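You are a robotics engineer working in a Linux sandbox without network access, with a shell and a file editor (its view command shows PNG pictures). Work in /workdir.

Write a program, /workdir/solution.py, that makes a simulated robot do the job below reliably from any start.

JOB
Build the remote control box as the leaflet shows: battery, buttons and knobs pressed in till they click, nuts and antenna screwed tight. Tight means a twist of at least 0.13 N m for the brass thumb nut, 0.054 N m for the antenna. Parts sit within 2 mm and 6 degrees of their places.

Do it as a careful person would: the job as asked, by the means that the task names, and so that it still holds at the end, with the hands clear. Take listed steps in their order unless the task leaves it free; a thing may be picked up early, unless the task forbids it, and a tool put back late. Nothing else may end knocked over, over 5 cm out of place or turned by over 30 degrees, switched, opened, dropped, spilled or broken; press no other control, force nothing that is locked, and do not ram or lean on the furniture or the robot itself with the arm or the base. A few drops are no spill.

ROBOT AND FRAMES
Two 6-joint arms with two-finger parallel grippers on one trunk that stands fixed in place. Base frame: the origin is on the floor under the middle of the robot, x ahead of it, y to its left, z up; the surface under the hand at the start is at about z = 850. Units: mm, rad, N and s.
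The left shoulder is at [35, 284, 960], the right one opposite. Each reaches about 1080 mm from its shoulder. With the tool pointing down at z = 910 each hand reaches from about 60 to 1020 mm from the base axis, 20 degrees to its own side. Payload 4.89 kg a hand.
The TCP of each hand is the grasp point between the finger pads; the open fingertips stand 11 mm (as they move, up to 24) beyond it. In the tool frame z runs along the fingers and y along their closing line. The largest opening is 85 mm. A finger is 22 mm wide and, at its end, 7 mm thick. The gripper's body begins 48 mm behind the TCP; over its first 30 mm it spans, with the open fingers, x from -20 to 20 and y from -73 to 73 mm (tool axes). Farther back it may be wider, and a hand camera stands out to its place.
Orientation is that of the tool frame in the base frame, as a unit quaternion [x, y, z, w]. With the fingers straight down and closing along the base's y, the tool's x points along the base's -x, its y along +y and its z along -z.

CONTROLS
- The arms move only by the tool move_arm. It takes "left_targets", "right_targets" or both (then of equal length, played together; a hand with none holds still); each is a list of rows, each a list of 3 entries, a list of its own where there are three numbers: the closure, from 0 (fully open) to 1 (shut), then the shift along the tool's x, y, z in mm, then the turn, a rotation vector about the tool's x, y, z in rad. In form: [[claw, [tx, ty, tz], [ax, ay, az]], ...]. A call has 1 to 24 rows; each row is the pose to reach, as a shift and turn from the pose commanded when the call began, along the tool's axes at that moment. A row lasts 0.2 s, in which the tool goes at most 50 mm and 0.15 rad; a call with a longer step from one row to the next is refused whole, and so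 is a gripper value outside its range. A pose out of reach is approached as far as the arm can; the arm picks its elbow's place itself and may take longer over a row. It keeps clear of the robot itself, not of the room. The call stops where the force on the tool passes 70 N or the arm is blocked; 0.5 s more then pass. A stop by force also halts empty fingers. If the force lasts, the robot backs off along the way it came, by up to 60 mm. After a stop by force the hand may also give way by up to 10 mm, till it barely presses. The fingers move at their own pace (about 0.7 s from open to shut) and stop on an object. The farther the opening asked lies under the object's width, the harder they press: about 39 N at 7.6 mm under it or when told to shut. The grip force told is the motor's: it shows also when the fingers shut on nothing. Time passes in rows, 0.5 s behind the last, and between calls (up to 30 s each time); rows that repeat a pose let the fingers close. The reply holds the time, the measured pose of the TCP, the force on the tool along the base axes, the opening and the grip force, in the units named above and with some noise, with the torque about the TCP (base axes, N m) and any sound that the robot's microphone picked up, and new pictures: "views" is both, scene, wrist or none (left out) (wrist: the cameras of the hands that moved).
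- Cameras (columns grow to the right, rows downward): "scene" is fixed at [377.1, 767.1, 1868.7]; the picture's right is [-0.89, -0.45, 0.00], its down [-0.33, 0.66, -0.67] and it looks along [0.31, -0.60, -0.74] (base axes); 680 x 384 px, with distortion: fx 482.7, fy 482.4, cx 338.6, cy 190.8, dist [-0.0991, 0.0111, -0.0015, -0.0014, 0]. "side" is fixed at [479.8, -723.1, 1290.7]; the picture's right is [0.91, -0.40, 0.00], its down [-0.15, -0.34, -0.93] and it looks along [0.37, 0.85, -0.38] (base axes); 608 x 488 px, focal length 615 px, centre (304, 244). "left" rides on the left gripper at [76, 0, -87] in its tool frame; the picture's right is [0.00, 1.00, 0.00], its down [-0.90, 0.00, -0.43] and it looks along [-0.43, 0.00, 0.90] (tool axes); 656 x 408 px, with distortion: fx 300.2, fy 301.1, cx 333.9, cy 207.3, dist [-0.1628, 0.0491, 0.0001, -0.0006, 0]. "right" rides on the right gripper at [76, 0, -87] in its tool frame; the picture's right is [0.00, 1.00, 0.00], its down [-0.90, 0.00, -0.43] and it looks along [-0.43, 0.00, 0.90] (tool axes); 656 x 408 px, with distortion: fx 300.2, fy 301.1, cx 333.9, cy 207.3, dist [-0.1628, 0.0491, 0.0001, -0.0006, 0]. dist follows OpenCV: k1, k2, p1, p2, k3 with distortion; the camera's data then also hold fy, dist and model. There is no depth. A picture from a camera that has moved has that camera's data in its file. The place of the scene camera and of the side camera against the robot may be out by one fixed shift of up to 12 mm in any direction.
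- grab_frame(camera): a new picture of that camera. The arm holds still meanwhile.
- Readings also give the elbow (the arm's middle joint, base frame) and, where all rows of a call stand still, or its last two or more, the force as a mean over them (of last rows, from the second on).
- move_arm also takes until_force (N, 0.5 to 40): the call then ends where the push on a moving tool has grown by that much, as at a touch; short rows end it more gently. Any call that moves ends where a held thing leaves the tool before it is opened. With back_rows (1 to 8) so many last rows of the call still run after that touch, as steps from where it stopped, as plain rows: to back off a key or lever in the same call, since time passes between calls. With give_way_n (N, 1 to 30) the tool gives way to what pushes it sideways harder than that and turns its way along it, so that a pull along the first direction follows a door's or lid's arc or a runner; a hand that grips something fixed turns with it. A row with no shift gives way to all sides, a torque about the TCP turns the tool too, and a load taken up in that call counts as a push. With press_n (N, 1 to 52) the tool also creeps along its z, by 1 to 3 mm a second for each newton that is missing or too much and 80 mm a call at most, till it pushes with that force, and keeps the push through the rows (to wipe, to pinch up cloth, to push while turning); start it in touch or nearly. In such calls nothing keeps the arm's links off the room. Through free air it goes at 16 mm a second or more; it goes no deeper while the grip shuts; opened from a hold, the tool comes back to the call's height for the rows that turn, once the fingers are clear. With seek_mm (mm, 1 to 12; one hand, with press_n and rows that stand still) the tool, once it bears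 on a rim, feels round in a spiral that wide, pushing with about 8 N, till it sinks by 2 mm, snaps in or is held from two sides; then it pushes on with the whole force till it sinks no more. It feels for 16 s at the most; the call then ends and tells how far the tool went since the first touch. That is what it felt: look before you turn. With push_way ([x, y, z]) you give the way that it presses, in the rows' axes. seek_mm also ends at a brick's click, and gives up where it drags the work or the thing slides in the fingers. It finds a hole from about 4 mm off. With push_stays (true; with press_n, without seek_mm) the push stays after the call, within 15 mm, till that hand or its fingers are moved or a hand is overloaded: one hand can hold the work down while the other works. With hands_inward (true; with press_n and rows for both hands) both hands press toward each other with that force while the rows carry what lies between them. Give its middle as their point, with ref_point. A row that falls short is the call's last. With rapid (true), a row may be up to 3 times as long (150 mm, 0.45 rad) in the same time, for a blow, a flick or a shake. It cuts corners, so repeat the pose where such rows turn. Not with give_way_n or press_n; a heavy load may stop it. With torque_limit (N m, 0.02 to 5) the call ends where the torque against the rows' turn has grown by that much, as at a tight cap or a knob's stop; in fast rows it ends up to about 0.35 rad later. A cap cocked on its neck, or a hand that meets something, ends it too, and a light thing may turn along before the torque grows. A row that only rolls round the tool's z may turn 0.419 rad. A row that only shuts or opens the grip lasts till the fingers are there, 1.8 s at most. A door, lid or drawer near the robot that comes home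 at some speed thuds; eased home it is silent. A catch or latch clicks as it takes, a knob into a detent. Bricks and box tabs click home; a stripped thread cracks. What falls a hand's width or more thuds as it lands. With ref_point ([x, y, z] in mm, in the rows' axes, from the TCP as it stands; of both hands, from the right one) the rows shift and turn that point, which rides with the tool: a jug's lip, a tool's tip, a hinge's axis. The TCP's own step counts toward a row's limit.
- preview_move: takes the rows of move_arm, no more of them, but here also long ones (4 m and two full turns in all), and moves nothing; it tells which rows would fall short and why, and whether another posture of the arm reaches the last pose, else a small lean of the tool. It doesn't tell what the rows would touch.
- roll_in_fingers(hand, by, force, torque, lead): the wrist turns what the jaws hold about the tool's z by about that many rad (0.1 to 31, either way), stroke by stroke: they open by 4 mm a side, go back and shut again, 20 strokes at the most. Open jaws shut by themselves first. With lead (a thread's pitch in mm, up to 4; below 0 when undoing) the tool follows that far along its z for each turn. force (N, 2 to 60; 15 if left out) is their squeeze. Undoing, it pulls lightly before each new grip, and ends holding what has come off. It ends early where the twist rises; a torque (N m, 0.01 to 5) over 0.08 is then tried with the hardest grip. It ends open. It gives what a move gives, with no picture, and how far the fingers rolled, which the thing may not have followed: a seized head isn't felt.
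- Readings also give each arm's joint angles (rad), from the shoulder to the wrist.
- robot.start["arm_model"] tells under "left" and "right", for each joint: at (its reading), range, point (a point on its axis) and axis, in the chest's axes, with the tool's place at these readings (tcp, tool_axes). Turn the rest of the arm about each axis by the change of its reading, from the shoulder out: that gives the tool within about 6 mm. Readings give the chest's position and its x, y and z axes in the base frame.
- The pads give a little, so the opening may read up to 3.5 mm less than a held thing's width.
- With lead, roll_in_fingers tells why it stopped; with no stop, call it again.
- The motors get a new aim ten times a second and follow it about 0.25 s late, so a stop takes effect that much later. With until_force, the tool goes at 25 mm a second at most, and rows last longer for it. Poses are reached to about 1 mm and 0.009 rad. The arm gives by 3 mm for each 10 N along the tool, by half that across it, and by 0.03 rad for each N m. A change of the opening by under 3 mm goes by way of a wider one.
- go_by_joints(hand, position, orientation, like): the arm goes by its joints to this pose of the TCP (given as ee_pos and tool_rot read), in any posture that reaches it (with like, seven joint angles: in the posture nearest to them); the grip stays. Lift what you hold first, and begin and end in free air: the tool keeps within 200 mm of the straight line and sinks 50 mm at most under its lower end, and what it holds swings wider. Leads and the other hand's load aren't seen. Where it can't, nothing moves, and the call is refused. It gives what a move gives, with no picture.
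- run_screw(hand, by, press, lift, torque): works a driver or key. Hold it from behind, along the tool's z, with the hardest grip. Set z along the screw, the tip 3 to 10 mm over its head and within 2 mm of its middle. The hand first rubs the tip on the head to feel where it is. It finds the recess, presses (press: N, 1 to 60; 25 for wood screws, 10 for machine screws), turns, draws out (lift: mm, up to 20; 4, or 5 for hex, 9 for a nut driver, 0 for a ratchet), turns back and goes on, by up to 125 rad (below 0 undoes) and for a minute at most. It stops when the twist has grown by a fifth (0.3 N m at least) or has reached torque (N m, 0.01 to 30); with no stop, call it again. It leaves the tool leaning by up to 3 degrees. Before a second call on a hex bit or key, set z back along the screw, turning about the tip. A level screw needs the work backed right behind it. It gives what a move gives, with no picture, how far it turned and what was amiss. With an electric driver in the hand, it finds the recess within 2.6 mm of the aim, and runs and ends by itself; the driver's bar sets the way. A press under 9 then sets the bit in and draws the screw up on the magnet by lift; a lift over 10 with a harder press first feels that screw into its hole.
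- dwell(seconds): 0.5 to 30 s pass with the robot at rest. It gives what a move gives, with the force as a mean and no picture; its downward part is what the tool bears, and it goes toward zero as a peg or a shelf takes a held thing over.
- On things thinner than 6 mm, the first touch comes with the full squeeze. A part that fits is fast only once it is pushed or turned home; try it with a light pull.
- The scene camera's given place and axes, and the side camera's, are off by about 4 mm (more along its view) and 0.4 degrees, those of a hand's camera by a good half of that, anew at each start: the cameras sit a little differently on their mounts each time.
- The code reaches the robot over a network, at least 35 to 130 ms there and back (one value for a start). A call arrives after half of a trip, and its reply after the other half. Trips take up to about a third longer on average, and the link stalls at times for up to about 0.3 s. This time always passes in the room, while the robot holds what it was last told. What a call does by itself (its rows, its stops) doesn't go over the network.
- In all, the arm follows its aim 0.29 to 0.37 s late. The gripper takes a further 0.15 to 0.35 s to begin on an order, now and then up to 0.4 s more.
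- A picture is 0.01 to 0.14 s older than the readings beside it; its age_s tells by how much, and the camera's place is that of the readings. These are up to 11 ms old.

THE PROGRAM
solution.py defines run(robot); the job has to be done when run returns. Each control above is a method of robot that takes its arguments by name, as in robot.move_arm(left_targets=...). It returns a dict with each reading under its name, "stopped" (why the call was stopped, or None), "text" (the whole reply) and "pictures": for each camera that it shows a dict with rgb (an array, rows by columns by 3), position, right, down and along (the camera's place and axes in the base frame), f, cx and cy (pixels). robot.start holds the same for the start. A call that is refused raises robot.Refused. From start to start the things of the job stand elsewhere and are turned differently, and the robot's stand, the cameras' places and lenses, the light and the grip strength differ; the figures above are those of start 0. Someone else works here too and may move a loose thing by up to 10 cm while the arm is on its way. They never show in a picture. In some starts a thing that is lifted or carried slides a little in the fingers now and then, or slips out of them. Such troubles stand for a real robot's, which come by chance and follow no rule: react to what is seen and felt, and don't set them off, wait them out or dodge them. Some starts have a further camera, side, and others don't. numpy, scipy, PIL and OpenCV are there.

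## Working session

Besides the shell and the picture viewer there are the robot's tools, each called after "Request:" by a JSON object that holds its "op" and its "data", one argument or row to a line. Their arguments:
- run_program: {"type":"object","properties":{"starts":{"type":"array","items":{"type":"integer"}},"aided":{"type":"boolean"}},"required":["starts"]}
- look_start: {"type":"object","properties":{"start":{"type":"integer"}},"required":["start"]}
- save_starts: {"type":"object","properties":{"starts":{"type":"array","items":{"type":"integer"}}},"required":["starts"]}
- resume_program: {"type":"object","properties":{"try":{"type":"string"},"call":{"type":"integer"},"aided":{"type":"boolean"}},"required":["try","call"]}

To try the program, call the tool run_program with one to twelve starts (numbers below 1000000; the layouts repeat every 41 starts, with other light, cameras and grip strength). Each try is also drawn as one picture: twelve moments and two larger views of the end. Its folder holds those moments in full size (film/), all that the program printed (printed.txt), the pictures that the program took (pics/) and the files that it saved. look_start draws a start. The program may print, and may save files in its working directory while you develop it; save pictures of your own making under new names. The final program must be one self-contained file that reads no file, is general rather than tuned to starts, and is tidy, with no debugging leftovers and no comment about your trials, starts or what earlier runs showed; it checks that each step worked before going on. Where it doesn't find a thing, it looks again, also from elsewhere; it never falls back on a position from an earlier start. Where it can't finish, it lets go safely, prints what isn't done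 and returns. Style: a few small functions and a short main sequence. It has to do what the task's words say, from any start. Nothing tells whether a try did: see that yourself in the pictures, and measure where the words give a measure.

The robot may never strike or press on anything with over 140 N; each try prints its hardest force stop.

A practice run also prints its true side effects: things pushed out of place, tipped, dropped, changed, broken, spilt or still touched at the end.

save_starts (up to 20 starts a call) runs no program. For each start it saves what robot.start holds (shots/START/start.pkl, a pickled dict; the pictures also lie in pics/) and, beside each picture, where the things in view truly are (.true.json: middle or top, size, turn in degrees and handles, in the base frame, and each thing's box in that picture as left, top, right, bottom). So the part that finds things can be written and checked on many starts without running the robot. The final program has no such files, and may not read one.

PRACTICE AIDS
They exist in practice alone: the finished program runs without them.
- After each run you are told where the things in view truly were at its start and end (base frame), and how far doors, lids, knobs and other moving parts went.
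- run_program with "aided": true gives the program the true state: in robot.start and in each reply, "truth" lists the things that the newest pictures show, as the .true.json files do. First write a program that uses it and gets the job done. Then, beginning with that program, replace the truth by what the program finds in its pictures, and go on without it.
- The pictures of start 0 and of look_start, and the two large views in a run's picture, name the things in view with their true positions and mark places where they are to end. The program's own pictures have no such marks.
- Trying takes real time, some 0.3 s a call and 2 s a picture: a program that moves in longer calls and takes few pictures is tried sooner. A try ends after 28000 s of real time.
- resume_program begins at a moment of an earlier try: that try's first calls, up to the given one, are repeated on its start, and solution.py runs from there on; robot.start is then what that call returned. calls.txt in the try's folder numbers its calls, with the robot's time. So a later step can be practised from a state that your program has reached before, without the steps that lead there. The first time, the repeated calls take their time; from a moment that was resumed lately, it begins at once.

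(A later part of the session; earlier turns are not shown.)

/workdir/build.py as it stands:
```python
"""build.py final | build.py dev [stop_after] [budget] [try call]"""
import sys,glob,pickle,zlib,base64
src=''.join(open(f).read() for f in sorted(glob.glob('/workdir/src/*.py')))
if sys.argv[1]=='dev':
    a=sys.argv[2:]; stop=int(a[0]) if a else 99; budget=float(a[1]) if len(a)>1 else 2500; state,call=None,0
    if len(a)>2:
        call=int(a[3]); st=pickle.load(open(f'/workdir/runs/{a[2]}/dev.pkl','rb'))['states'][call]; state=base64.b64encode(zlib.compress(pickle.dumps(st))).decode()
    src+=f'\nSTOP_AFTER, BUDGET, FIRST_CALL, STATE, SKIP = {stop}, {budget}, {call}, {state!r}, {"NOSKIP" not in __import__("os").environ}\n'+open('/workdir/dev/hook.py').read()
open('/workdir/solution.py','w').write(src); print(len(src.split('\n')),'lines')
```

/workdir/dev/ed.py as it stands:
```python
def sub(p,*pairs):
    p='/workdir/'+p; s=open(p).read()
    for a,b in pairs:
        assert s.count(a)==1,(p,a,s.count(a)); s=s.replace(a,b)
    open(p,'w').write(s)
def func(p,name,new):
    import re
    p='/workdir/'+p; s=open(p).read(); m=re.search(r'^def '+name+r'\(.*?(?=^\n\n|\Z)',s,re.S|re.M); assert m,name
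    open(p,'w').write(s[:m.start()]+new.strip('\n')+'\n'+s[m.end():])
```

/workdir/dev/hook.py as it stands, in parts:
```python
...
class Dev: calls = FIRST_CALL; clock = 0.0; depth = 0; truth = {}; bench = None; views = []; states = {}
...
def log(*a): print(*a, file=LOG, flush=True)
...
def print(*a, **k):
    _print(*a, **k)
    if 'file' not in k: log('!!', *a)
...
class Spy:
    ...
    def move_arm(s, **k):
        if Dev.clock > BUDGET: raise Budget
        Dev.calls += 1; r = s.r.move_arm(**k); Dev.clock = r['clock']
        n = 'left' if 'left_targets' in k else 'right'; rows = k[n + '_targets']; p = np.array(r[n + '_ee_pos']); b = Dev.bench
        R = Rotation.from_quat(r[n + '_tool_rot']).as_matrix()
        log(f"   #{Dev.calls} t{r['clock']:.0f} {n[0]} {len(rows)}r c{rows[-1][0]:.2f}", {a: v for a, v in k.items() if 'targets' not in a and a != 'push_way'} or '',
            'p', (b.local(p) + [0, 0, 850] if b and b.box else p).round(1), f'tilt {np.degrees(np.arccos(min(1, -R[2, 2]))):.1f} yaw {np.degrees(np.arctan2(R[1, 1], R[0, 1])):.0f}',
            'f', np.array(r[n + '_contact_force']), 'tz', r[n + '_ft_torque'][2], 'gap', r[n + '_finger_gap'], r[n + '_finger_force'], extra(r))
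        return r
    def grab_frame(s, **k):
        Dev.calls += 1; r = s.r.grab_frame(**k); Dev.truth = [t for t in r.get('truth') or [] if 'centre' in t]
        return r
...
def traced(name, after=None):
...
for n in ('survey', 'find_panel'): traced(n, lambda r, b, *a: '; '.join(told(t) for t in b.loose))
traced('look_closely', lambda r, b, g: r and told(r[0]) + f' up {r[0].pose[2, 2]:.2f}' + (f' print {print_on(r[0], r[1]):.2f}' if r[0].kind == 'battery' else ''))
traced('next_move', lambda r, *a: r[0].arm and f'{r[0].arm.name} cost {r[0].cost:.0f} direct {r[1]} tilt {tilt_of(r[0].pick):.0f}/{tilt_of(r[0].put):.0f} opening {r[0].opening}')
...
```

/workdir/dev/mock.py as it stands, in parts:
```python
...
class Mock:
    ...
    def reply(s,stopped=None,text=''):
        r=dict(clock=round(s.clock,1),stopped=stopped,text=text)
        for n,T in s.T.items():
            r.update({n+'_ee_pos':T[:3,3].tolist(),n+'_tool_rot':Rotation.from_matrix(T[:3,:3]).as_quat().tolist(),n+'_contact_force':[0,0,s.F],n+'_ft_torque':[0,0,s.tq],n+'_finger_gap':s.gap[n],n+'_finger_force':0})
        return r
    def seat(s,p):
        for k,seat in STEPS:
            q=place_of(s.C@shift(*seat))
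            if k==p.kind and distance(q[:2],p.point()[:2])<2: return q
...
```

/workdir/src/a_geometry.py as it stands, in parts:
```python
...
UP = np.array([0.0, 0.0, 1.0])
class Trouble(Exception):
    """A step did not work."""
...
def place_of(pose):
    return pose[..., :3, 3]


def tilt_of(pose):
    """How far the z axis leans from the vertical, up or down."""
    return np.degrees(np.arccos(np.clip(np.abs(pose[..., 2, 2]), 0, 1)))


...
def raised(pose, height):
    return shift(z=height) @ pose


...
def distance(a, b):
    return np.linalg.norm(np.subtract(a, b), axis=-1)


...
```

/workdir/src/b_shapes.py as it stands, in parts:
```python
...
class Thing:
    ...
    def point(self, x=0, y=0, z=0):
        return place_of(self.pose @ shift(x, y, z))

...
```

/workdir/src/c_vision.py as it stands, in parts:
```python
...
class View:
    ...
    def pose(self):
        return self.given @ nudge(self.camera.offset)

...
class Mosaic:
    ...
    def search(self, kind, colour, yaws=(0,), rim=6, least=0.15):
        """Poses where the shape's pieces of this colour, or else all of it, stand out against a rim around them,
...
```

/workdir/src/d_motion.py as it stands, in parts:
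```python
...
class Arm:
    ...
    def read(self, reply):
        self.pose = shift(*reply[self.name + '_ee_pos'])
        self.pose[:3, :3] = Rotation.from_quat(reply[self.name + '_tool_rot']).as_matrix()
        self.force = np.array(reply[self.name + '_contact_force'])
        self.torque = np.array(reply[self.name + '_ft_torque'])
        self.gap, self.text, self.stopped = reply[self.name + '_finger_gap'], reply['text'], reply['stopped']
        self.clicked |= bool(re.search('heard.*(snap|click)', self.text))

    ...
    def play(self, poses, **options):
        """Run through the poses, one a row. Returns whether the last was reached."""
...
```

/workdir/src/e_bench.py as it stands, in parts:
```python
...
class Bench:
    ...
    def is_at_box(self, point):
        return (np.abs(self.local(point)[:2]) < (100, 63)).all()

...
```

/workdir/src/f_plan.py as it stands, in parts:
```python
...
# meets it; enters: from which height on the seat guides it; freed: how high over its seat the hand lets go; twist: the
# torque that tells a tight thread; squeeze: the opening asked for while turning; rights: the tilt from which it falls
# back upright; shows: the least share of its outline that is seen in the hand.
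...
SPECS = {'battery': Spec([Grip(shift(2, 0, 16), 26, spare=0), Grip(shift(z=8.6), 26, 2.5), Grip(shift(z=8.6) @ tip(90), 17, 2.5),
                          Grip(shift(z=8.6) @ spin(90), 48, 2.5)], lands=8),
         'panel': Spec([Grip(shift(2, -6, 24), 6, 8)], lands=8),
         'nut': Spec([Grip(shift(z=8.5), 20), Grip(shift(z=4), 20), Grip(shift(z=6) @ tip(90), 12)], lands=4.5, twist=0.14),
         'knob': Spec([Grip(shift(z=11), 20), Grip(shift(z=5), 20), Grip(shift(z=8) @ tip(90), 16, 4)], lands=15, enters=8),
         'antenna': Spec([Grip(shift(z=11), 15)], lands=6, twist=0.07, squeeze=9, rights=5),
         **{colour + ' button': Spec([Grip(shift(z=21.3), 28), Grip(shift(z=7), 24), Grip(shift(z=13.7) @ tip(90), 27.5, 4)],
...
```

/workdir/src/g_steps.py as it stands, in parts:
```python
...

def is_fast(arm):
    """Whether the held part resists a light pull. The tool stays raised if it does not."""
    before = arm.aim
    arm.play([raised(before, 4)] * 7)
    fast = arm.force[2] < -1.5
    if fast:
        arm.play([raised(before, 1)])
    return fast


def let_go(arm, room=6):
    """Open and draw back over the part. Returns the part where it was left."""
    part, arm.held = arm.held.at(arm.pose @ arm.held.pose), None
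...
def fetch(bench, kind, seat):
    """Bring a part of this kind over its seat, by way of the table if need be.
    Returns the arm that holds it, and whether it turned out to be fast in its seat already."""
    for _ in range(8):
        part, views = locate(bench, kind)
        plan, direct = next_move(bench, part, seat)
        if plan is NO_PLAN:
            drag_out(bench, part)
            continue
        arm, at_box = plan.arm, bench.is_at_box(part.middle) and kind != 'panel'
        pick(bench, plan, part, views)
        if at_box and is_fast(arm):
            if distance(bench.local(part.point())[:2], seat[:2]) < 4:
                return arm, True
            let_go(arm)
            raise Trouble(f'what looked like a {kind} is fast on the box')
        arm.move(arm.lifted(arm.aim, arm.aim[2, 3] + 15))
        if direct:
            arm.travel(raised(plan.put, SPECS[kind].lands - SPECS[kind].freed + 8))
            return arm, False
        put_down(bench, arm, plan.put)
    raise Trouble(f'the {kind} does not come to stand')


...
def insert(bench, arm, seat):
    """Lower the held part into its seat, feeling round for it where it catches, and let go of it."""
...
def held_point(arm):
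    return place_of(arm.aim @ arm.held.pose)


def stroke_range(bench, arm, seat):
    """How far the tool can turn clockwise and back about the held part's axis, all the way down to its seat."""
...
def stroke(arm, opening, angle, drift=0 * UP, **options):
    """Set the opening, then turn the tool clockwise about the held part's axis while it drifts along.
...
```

```bash
cd /workdir; python3 - <<'E' | tail -40
import glob,re,numpy as np
res=[]
for f in sorted(glob.glob('/workdir/runs/02[0-5]_start*/log.txt')):
    prev=None
    for l in open(f):
        m=re.search(r'#(\d+) t\d+ [lr] (\d+)r c(\S+) (.*?) p \[(.*?)\] tilt (\S+).* f \[(.*?)\] tz',l)
        if not m or ('025_start72' in f and int(m[1])>345): continue
        z=float(m[5].split()[2]); fz=float(m[7].split()[2])
        if m[2]=='7' and m[3]=='1.00' and not m[4].strip() and prev and np.hypot(*(np.array(m[5].split()[:2],float)-prev[3]))<2.5 and abs(z-prev[0])<7: res.append((round(z-prev[0],1),fz,prev[1],f.split('/')[-2],m[1]))
        prev=(z,fz,m[4],np.array(m[5].split()[:2],float))
r=np.array([x[:3] for x in res]); fast=r[:,1]<-1.5
print(len(r),'fast',fast.sum(),'rise pct',np.percentile(r[fast,0],[0,50,95,100]),'force',np.percentile(r[fast,1],[0,5,50,95,100]))
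for x in res:
    if x[1]>=-2 or x[0]>1.5: print(x)
E
sed -n '/^> start_thread/,/^< start_thread/p' runs/022_start75/log.txt | head -30 | cut -c1-170
```

```text
(2.2, -8.1, -4.0, '020_start20', '655')
(2.1, -2.0, 1.7, '020_start4', '130')
(2.9, -7.2, -3.3, '020_start4', '365')
(2.4, -4.4, 2.5, '020_start46', '96')
(0.9, 0.4, 5.4, '020_start46', '145')
(2.1, 0.0, 3.3, '020_start46', '153')
(4.4, -0.3, -0.3, '020_start46', '473')
(1.7, -4.4, -0.7, '020_start51', '98')
(2.4, -8.4, -2.2, '020_start51', '357')
(2.2, -6.5, -1.5, '020_start58', '346')
(2.2, -3.8, 0.4, '020_start60', '260')
(2.4, -5.7, 0.3, '020_start60', '473')
(2.8, -0.5, 0.5, '021_start46', '135')
(1.9, -1.8, 2.0, '021_start47', '127')
(2.1, -3.2, 2.2, '021_start47', '328')
(1.9, -2.9, -1.3, '021_start50', '135')
(1.6, -2.8, 2.6, '021_start54', '130')
(0.1, -2.0, 5.2, '021_start54', '316')
(1.6, -3.9, 0.9, '021_start57', '177')
(2.9, -4.9, 0.3, '021_start63', '95')
(2.8, -6.2, -0.2, '021_start63', '375')
(0.0, -1.8, 4.9, '022_start55', '457')
(3.6, -7.8, -2.7, '022_start65', '361')
(2.0, -10.3, -3.4, '022_start69', '365')
(1.9, -3.7, 1.1, '022_start72', '92')
(0.1, -1.8, 5.6, '022_start73', '128')
(1.7, -8.3, 1.7, '022_start73', '373')
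(0.0, -1.4, 4.4, '022_start75', '133')
(0.0, -1.7, 2.9, '024_start76', '89')
(1.8, -4.2, 0.8, '024_start76', '248')
(0.1, -2.0, 3.8, '024_start76', '308')
(1.6, -7.1, 0.4, '024_start77', '321')
(2.4, -4.6, 0.2, '024_start77', '347')
(1.7, -5.5, 0.2, '024_start77', '373')
(2.2, -5.4, 0.8, '024_start77', '399')
(1.7, -5.7, -0.5, '024_start77', '425')
(2.2, -5.9, 0.2, '024_start77', '451')
(2.9, -3.3, -0.5, '025_start70', '294')
(0.1, -1.4, 4.1, '025_start72', '334')
(0.0, -0.4, 2.8, '025_start72', '342')
> start_thread #127 t308 (82, 44, 58)
> line_up #127 t308 (82, 44, 58)
   #128 look right
     support line_up nut [80.5 43.  71.9] tilt 0 (err [ 0.1 -0.1 -0.1] true tilt 0) 0.52
     support line_up closed case [-0.2  0.6 -0.7] tilt 0 0.74
< line_up +0s cpu 0.2 move [  1.27  -0.91 -12.48] box [778.03 -40.96 850.  ] held at [-0.4  0.  27.5]
   #129 t309 r 1r c1.00  p [ 80.2  45.5 942.9] tilt 0.1 yaw -95 f [ 0.1  0.2 -0.2] tz -0.01 gap 19.2 35.9 
   #130 t311 r 8r c1.00 {'until_force': 3} p [ 80.9  45.7 940.2] tilt 0.1 yaw -95 f [-0.2 -0.4  0.5] tz 0.01 gap 18.0 36.1 stopped in row 4 (right hand): TOUCH
   #131 t312 r 1r c1.00  p [ 80.9  45.7 940.2] tilt 0.1 yaw -95 f [-0.3 -0.1  1.8] tz 0.01 gap 18.0 36.0 
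   #132 t314 r 9r c1.00 {'rapid': True} p [ 85.2  42.6 939.7] tilt 0.3 yaw 115 f [-11.1  -5.5   4.4] tz 0.01 gap 18.0 36.3 
   #133 t316 r 7r c1.00  p [ 85.1  42.8 939.7] tilt 0.4 yaw 115 f [-9.5 -3.6 -1.4] tz 0.0 gap 18.0 35.9 
   #134 t319 r 9r c1.00 {'rapid': True} p [ 80.7  45.7 940. ] tilt 0.1 yaw -95 f [ 0.9  1.2 -3.7] tz -0.03 gap 18.0 35.8 
   #135 t320 r 1r c1.00  p [ 80.1  45.7 943. ] tilt 0.2 yaw -95 f [ 0.7  1.5 -5.4] tz 0.0 gap 18.0 35.7 
> line_up #135 t320 (82, 44, 58)
   #136 look right
     support line_up nut [81.5 43.3 65.5] tilt 0 (err [ 0.5  1.  -0.5] true tilt 1) 0.48
     support line_up closed case [-0.7 -0.3  0.5] tilt 0 0.7
< line_up +0s cpu 0.2 move [-0.47  0.09 -7.51] box [778.35 -40.24 850.  ] held at [-1.6 -0.6 27.5]
   #137 t321 r 1r c1.00  p [ 80.9  46.5 943.6] tilt 0.3 yaw -95 f [ 1.4  1.2 -3.7] tz 0.0 gap 18.0 35.7 
   #138 t324 r 8r c1.00 {'until_force': 3} p [ 81.6  46.5 940.4] tilt 0.3 yaw -95 f [0.2 0.2 0.5] tz 0.0 gap 18.0 35.4 stopped in row 8 (right hand): TOUCH
   #139 t325 r 1r c1.00  p [ 81.6  46.5 940.4] tilt 0.4 yaw -95 f [-0.8 -0.6  2.2] tz -0.02 gap 18.0 36.2 
   #140 t327 r 9r c1.00 {'rapid': True} p [ 86.7  43.1 939.8] tilt 0.3 yaw 115 f [-3.3 -3.1  4.7] tz 0.01 gap 18.0 36.0 
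   #141 t330 r 7r c1.00  p [ 86.1  43.1 939.9] tilt 0.2 yaw 115 f [-1.8 -3.9 -3.3] tz -0.02 gap 18.0 35.8 
   #142 t330 r 1r c1.00  p [ 86.2  43.  939.8] tilt 0.3 yaw 115 f [-2.1 -5.3  3.8] tz -0.01 gap 18.0 35.9 
< start_thread +22s cpu 0.6 
> start_thread #172 t429 (-82, 44, 58)
   #173 t431 r 5r c1.00 {'rapid': True} p [-77.7  44.7 949.2] tilt 14.9 yaw 165 f [-0.5 -0.1 -1. ] tz 0.0 gap 19.4 36.1 
> line_up #173 t431 (-82, 44, 58)
   #174 look right
     support line_up nut [-81.7  42.9  69.5] tilt 0 (err [ 0.8  0.1 -0.5] true tilt 0) 0.6
```

```bash
cd /workdir; python3 - <<'E'
import sys; sys.path.insert(0,'dev')
from ed import *
func('src/g_steps.py','is_fast','''def is_fast(arm):
    """Whether the held part resists a light pull. The tool stays raised if the part has followed it."""
    before, height = arm.aim, arm.pose[2, 3]
    for lift in (3, 5, 7, 9):
        arm.play([raised(before, lift)] * 7)
        if arm.force[2] < -1.6:
            arm.play([raised(before, lift - 3)])
            return True
        if arm.pose[2, 3] > height + 2.8:
            break
    return False
''')
func('src/g_steps.py','tighten','''def pull_tight(arm, angle):
    """Turn the seated part on in small steps, up to twice the twist asked or as far as the grip bears.
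    Returns whether the twist, measured about the part's axis, was well over what is asked."""
    asked, twists, most = SPECS[arm.held.kind].twist, [], 0
    while len(twists) < angle / 2 and most < 2 * asked:
        stroke(arm, 0, 2)
        twists.append((arm.torque + np.cross(place_of(arm.pose) - held_point(arm), arm.force) / 1000)[2])
        most = max(most, sum(twists[-3:]) / 3)
    return most > asked + 0.03


def tighten(bench, arm, seat):
    """Screw the held part down stroke by stroke, and pull it tight once the twist has ended a stroke at its seat."""
    spec, foot, lowest = SPECS[arm.held.kind], held_point(arm), bench.box.point(*seat)[2]
    seated, turned = False, 0
    while turned < 360 * (spec.lands + 4) and arm.gap > arm.width - 4:
        ahead, behind = stroke_range(bench, arm, seat)
        angle = min(ahead + behind, 100 if seated else 360)
        foot = np.append(foot[:2] + np.clip(arm.force[:2] / 10, -0.5, 0.5), min(foot[2], held_point(arm)[2]))
        stroke(arm, arm.width + 6, min(0, ahead - angle), foot - held_point(arm))
        turned += max(angle, 30)
        if not seated:
            sink = min(angle / 360, foot[2] - lowest)
            stopped = stroke(arm, spec.squeeze, angle, -sink * UP, torque_limit=spec.twist + 0.015)
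            seated = stopped and min(foot[2], held_point(arm)[2]) < lowest + 2
        elif pull_tight(arm, angle):
            return
        else:
            seated = False
    raise Trouble(f'the {arm.held.kind} did not screw down tight')
''')
sub('src/f_plan.py',("twist=0.14","twist=0.13"),("twist=0.07","twist=0.054"),("# torque that tells a tight thread; squeeze: the opening asked for while turning;","# torque in N m that makes it tight; squeeze: the opening asked for in quick turns;"))
E
sed -n '/^def free_runs/,/^$/p' src/f_plan.py; sed -n 8,13p src/f_plan.py
python3 - <<'E'
import glob,re
for f in sorted(glob.glob('/workdir/runs/02[0-5]_start*/log.txt')):
    if '025_start72' in f: continue
    for l in open(f):
        m=re.search(r' f \[(.*?)\] tz',l)
        if m and float(m[1].split()[2])<-2.6 and ' 7r ' not in l and '{' not in l: print(f.split('/')[-2],l[:150].rstrip())
E
```

```text
def free_runs(possible):
    """For each spin, how many degrees it may go on clockwise and how many back."""
    return [SPIN_STEP * np.cumprod([np.roll(possible, -way * step) for step in range(1, len(possible))], axis=0).sum(0) for way in (1, -1)]

# grips: the first is the one for the seat, the others serve to turn a part over; lands: how high over its seat a part
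# meets it; enters: from which height on the seat guides it; freed: how high over its seat the hand lets go; twist: the
# torque in N m that makes it tight; squeeze: the opening asked for in quick turns; rights: the tilt from which it falls
# back upright; shows: the least share of its outline that is seen in the hand.
Spec = namedtuple('Spec', 'grips lands enters freed twist squeeze rights shows', defaults=[5, 0, None, 0, 22, 0.25])
SPECS = {'battery': Spec([Grip(shift(2, 0, 16), 26, spare=0), Grip(shift(z=8.6), 26, 2.5), Grip(shift(z=8.6) @ tip(90), 17, 2.5),
020_start20    #656 t1723 l 1r c1.00  p [ 39.   43.6 944.7] tilt 9.9 yaw -25 f [-1.  -0.8 -4.4] tz 0.0 gap 14.2 38.6
020_start27    #60 t155 l 1r c1.00  p [-206.1  -14.2  928.8] tilt 33.4 yaw -135 f [-0.4 -0.7 -2.7] tz 0.0 gap 6.3 26.3
020_start4    #366 t899 r 1r c1.00  p [ 35.7  42.9 944.2] tilt 0.3 yaw -39 f [ 0.1 -1.5 -2.7] tz 0.0 gap 14.4 27.4
020_start42    #368 t877 r 1r c1.00  p [ 36.7  42.5 943.3] tilt 0.4 yaw -40 f [-4.6 -0.1 -2.7] tz 0.03 gap 14.6 37.8
020_start46    #97 t237 r 1r c1.00  p [ 82.3  43.4 941.2] tilt 0.1 yaw 115 f [-1.5 -2.3 -2.8] tz 0.03 gap 18.0 42.8
020_start51    #358 t844 r 1r c1.00  p [ 36.7  42.3 942.8] tilt 0.5 yaw 55 f [-0.1  0.4 -4.7] tz 0.05 gap 14.9 31.8
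020_start52    #61 t160 r 18r c1.00  p [  2.4   2.  964.1] tilt 30.2 yaw -135 f [-0.4  0.4 -3.1] tz 0.01 gap 6.5 42.2
020_start52    #85 t204 r 1r c1.00  p [ 82.   43.1 940.9] tilt 0.2 yaw 66 f [-0.7 -2.  -2.9] tz 0.02 gap 19.3 42.8
020_start52    #123 t331 r 1r c1.00  p [-77.6  43.5 943. ] tilt 14.8 yaw 151 f [ 0.8 -0.1 -3.4] tz -0.04 gap 19.6 42.3
020_start58    #347 t829 r 1r c1.00  p [ 36.5  43.1 943. ] tilt 0.1 yaw -40 f [ 0.2 -1.5 -3.5] tz -0.01 gap 14.2 35.3
020_start60    #261 t806 l 1r c1.00  p [-76.8  40.4 937. ] tilt 15.2 yaw 110 f [ 0.3  0.4 -2.7] tz -0.05 gap 18.6 24.7
020_start60    #474 t1276 r 1r c1.00  p [ 37.2  42.9 943.2] tilt 0.1 yaw -40 f [-0.9 -1.8 -3.4] tz -0.02 gap 14.5 25.1
021_start43    #62 t146 l 1r c1.00  p [  2.7  -6.6 958. ] tilt 0.2 yaw 45 f [-0.6  0.1 -2.7] tz 0.01 gap 6.3 34.8
021_start44    #352 t813 r 1r c1.00  p [ 34.2  43.2 947.8] tilt 20.3 yaw 50 f [-5.8 -1.3 -2.9] tz -0.01 gap 14.4 35.6
021_start56    #63 t143 l 1r c1.00  p [  0.2  -9.5 959.7] tilt 11.2 yaw -135 f [ 0.7 -0.5 -3.1] tz 0.0 gap 6.3 21.5
021_start57    #109 t262 l 15r c1.00  p [  4.1  -7.  964.9] tilt 4.7 yaw 45 f [-0.4 -0.1 -2.9] tz 0.02 gap 6.1 21.4
021_start63    #96 t200 r 1r c1.00  p [ 81.1  45.  940.5] tilt 5.1 yaw -50 f [ 0.4 -1.8 -2.8] tz -0.02 gap 17.7 40.0
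021_start63    #376 t909 r 1r c1.00  p [ 41.1  43.7 944.8] tilt 5.1 yaw 20 f [ 0.1 -4.3 -2.9] tz -0.02 gap 14.3 39.8
022_start59    #60 t152 l 22r c1.00  p [  1.8  -8.2 964.7] tilt 5.3 yaw -135 f [-0.6  0.3 -2.9] tz -0.01 gap 6.2 22.1
022_start65    #362 t819 r 1r c1.00  p [ 34.8  41.6 946.2] tilt 0.3 yaw -40 f [ 2.5  3.  -4.9] tz 0.02 gap 14.3 38.6
022_start66    #60 t145 l 1r c1.00  p [-221.5  -26.   931.4] tilt 4.5 yaw -15 f [ 0.4  2.1 -2.8] tz -0.01 gap 6.4 20.2
022_start66    #349 t790 r 1r c1.00  p [ 37.2  43.  944.9] tilt 15.1 yaw 40 f [-1.5 -1.1 -3.3] tz 0.0 gap 14.6 20.9
022_start69    #366 t817 r 1r c1.00  p [ 35.9  42.2 944. ] tilt 0.2 yaw -25 f [-2.   3.  -4.3] tz -0.01 gap 14.3 37.2
022_start70    #80 t196 l 1r c1.00  p [-227.3  -78.6  926.6] tilt 28.1 yaw -170 f [ 1.2 -0.1 -3.4] tz -0.01 gap 6.5 21.4
022_start70    #153 t380 r 1r c1.00  p [-81.6  39.4 940. ] tilt 25.1 yaw 55 f [ 2.   1.2 -2.7] tz -0.02 gap 18.0 21.7
022_start73    #374 t920 r 1r c1.00  p [ 35.5  42.6 943.7] tilt 0.2 yaw -40 f [-1.6 -0.9 -3.7] tz 0.0 gap 14.3 36.2
022_start75    #135 t320 r 1r c1.00  p [ 80.1  45.7 943. ] tilt 0.2 yaw -95 f [ 0.7  1.5 -5.4] tz 0.0 gap 18.0 35.7
022_start75    #137 t321 r 1r c1.00  p [ 80.9  46.5 943.6] tilt 0.3 yaw -95 f [ 1.4  1.2 -3.7] tz 0.0 gap 18.0 35.7
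024_start76    #59 t140 l 1r c1.00  p [-237.3  -76.9  927.3] tilt 8.9 yaw -43 f [ 0.4  0.2 -2.7] tz 0.01 gap 6.2 31.0
024_start76    #249 t637 r 1r c1.00  p [-82.7  45.1 936.6] tilt 14.8 yaw 113 f [-0.8 -0.2 -2.7] tz -0.03 gap 19.7 32.0
024_start77    #322 t830 r 1r c1.00  p [ 35.6  43.7 938.6] tilt 0.1 yaw 115 f [ 0.2  0.1 -3.4] tz 0.01 gap 14.3 21.9
025_start70    #86 t188 r 1r c1.00  p [  4.4  -7.  965.4] tilt 0.3 yaw 45 f [-0.7  0.1 -2.9] tz 0.0 gap 6.4 21.5
025_start70    #394 t860 r 1r c1.00  p [ 35.9  43.4 944.1] tilt 0.3 yaw -40 f [ 0.4  1.8 -3.1] tz -0.01 gap 14.8 21.9
```

```bash
cd /workdir; cat > solution.py <<'E'
import numpy as np
def run(robot):
    z=[0,0,0]
    r=robot.move_arm(left_targets=[[0,[0,0,3],z]]*7); print(sorted(k for k in r if 'left' in k or 'mean' in k)); print('\n'.join(l[:150] for l in r['text'].split('\n') if 'force' in l or 'mean' in l or 'torque' in l)[:900])
    for name,f in (('step+still',lambda i: robot.move_arm(left_targets=[[0,[0,0,3*(-1)**i],z]]*7)),('still7',lambda i: robot.move_arm(left_targets=[[0,z,z]]*7)),('one',lambda i: robot.move_arm(left_targets=[[0,[0,0,3*(-1)**i],z]])),('dwell',lambda i: robot.dwell(seconds=1.5))):
        rs=[f(i) for i in range(14)]
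        print(name,np.std([r['left_contact_force'] for r in rs],0).round(2),np.std([r['left_ft_torque'] for r in rs],0).round(3))
E
```

```text
(no output)
```

Request:
{"op": "run_program", "data": {
  "starts": [0],
  "aided": true
}}

```text
start 0: the program ran to its end; ended at 107 s after 57 calls; force stops 0; side effects: none; picture: runs/026_start0/film.png
truly, at the start (base frame, mm): front panel middle [758.0, 302.0, 881.0], turned -2.0 degrees; nine-volt battery middle [760.0, -179.0, 868.0], turned -19.0 degrees; brass thumb nut middle [1052.0, -189.0, 856.0], turned 122.0 degrees; brass thumb nut middle [847.0, -10.0, 865.0], turned -79.0 degrees; green push button middle [789.0, -45.0, 873.0], turned -4.0 degrees; yellow push button middle [890.0, -15.0, 873.0], turned -90.0 degrees; red push button middle [899.0, -144.0, 873.0], turned -165.0 degrees; blue push button middle [989.0, -184.0, 864.0], turned 25.0 degrees; encoder knob middle [849.0, -313.0, 858.0], turned 49.0 degrees; encoder knob middle [799.0, -287.0, 858.0], turned 163.0 degrees; encoder knob middle [875.0, -204.0, 858.0], turned -4.0 degrees; antenna middle [830.0, -165.0, 892.0], turned -90.0 degrees; control case middle [828.0, 120.0, 886.0], turned -90.0 degrees; green project board middle [828.0, 120.0, 861.0], turned -90.0 degrees
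truly, at the end (base frame, mm): front panel middle [758.0, 302.0, 881.0], turned -2.0 degrees; nine-volt battery middle [760.0, -179.0, 868.0], turned -19.0 degrees; brass thumb nut middle [1052.0, -189.0, 856.0], turned 122.0 degrees; brass thumb nut middle [847.0, -10.0, 865.0], turned -79.0 degrees; green push button middle [789.0, -45.0, 873.0], turned -4.0 degrees; yellow push button middle [890.0, -15.0, 873.0], turned -90.0 degrees; red push button middle [899.0, -144.0, 873.0], turned -165.0 degrees; blue push button middle [989.0, -184.0, 864.0], turned 25.0 degrees; encoder knob middle [849.0, -313.0, 858.0], turned 49.0 degrees; encoder knob middle [799.0, -287.0, 858.0], turned 163.0 degrees; encoder knob middle [875.0, -204.0, 858.0], turned -4.0 degrees; antenna middle [830.0, -165.0, 892.0], turned -90.0 degrees; control case middle [828.0, 120.0, 886.0], turned -90.0 degrees; green project board middle [828.0, 120.0, 861.0], turned -90.0 degrees
["left joints allow a turn about the tool's z of", 'left_contact_force', 'left_ee_pos', 'left_elbow', 'left_finger_force', 'left_finger_gap', 'left_ft_torque', 'left_joint angles', 'left_mean force', 'left_tool_rot', 'right_mean force']
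left_contact_force: [-0.5, 0.1, -0.3]
left_mean force: [-0.02, -0.16, 0.19]
left_ft_torque: [-0.01, -0.03, 0.04]
left_finger_force: 0.1
right_contact_force: [-0.4, 0.0, -0.4]
right_mean force: [-0.03, 0.01, -0.21]
right_ft_torque: [0.02, 0.0, -0.01]
right_finger_force: 0.0
step+still [0.49 0.49 0.42] [0.023 0.021 0.025]
still7 [0.45 0.39 0.46] [0.024 0.024 0.016]
one [0.52 0.57 0.49] [0.023 0.023 0.021]
dwell [0.47 0.43 0.5 ] [0.023 0.029 0.02 ]
```

```bash
cd /workdir; python3 - <<'E'
import sys; sys.path.insert(0,'dev')
from ed import *
func('src/g_steps.py','is_fast','''def is_fast(arm):
    """Whether the held part resists a light pull. The tool stays raised if the part has followed it."""
    before, height = arm.aim, arm.pose[2, 3]
    for lift in (3, 5, 7, 9):
        arm.play([raised(before, lift)])
        arm.play([arm.aim] * 6)
        if arm.force[2] + SPECS[arm.held.kind].weight < -1.3:
            arm.play([raised(before, lift - 3)])
            return True
        if arm.pose[2, 3] > height + 2.8:
            break
    return False
''')
sub('src/g_steps.py',("arm, at_box = plan.arm, bench.is_at_box(part.middle) and kind != 'panel'","arm, at_box = plan.arm, bench.is_at_box(part.middle)"))
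sub('src/d_motion.py',("self.force = np.array(reply[self.name + '_contact_force'])","self.force = np.array(reply.get(self.name + '_mean force', reply[self.name + '_contact_force']))"))
E
python3 - <<'E'
import glob,re,numpy as np,collections
w=collections.defaultdict(list)
for f in sorted(glob.glob('/workdir/runs/02[0-2]_start*/log.txt')):
    kind=None; prev=''
    for l in open(f):
        if l.startswith('> install'): kind=l.split()[4]
        if l.startswith('> insert') or l.startswith('> start_thread'):
            m=re.search(r' f \[(.*?)\] tz',prev)
            if m: w[kind].append(float(m[1].split()[2]))
        prev=l
for k,v in w.items(): print(k,len(v),np.mean(v).round(2),np.std(v).round(2))
E
grep -n 'is_at_box' src/*.py; sed -n '/def is_at_box/,/^$/p' src/e_bench.py
```

```text
battery 36 -0.51 0.62
panel 36 -1.88 0.52
nut 72 -0.25 0.62
yellow 36 -0.13 0.5
blue 36 0.02 0.49
green 36 -0.14 0.52
red 36 -0.12 0.54
knob 108 -0.05 0.54
antenna 33 -0.02 0.53
src/e_bench.py:51:    def is_at_box(self, point):
src/e_bench.py:173:    uneven, found = bench.is_at_box(place) or np.ptp(bench.floor(place + lathe((18, 0)))) > 3, []
src/e_bench.py:206:        return inside and (colour == sought or not (only or bench.is_at_box(point)))
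src/e_bench.py:219:                if bench.is_at_box(place):
src/e_bench.py:270:            seen = look_closely(bench, min(known, key=lambda thing: (not bench.is_at_box(thing.middle), not is_standing(thing),
src/g_steps.py:85:        arm, at_box = plan.arm, bench.is_at_box(part.middle)
    def is_at_box(self, point):
        return (np.abs(self.local(point)[:2]) < (100, 63)).all()
```

```bash
cd /workdir; python3 - <<'E'
import sys; sys.path.insert(0,'dev')
from ed import *
sub('src/g_steps.py',("arm, at_box = plan.arm, bench.is_at_box(part.middle)","arm, at_box = plan.arm, bench.is_at_box(part.middle) and kind != 'panel'"))
sub('src/f_plan.py',("'grips lands enters freed twist squeeze rights shows', defaults=[5, 0, None, 0, 22, 0.25]","'grips lands enters freed twist squeeze rights shows weight', defaults=[5, 0, None, 0, 22, 0.25, 0.15]"),
 ("48, 2.5)], lands=8),","48, 2.5)], lands=8, weight=0.5),"),("6, 8)], lands=8),","6, 8)], lands=8, weight=1.9),"),
 ("that is seen in the hand.","that is seen in the hand; weight: in N."))
sub('dev/hook.py',("'f', np.array(r[n + '_contact_force'])","'f', np.array(r.get(n + '_mean force', r[n + '_contact_force']))"),
 ("traced('look_closely'","""_pull = pull_tight
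def pull_tight(arm, angle):
    def yaw():
        r = Dev.bench.robot.r.grab_frame(camera=arm.name); Dev.calls += 1
        t = [t for t in r.get('truth') or [] if 'centre' in t and arm.held.kind in t['name']]
        return t and min(t, key=lambda t: distance(t['centre'][:2], arm.pose[:2, 3]))['yaw']
    tw, _stroke = [], stroke
    def spy(arm, *a):
        r = _stroke(arm, *a); tw.append(round(100 * (arm.torque + np.cross(place_of(arm.pose) - held_point(arm), arm.force) / 1000)[2])); return r
    globals()['stroke'] = spy; y = yaw()
    try: r = _pull(arm, angle)
    finally: globals()['stroke'] = _stroke
    log('@@ pull', arm.held.kind, r, 'angle', angle, 'yaw', y, yaw(), f'tilt {tilt_of(arm.aim):.0f} twists', *tw); return r
traced('look_closely'"""))
E
NOSKIP=1 python3 build.py dev 99 2000; python3 -c "import ast;ast.parse(open('solution.py').read())"; OMP_NUM_THREADS=1 timeout 500 python3 dev/mock.py 1 2>&1 | cut -c1-200 | tail -5; cp -r src old/src_027
```

```text
1570 lines
trouble: the nut did not screw down tight
trouble: the nut did not screw down tight
trouble: the nut did not screw down tight
not done: nut, nut, yellow button, blue button, green button, red button, knob, knob, knob, antenna
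== start 1 clock 827 calls 533 pics 64 cpu 78 not home ['nut', 'green button', 'yellow button', 'red button', 'blue button', 'knob', 'knob', 'knob', 'antenna']
```

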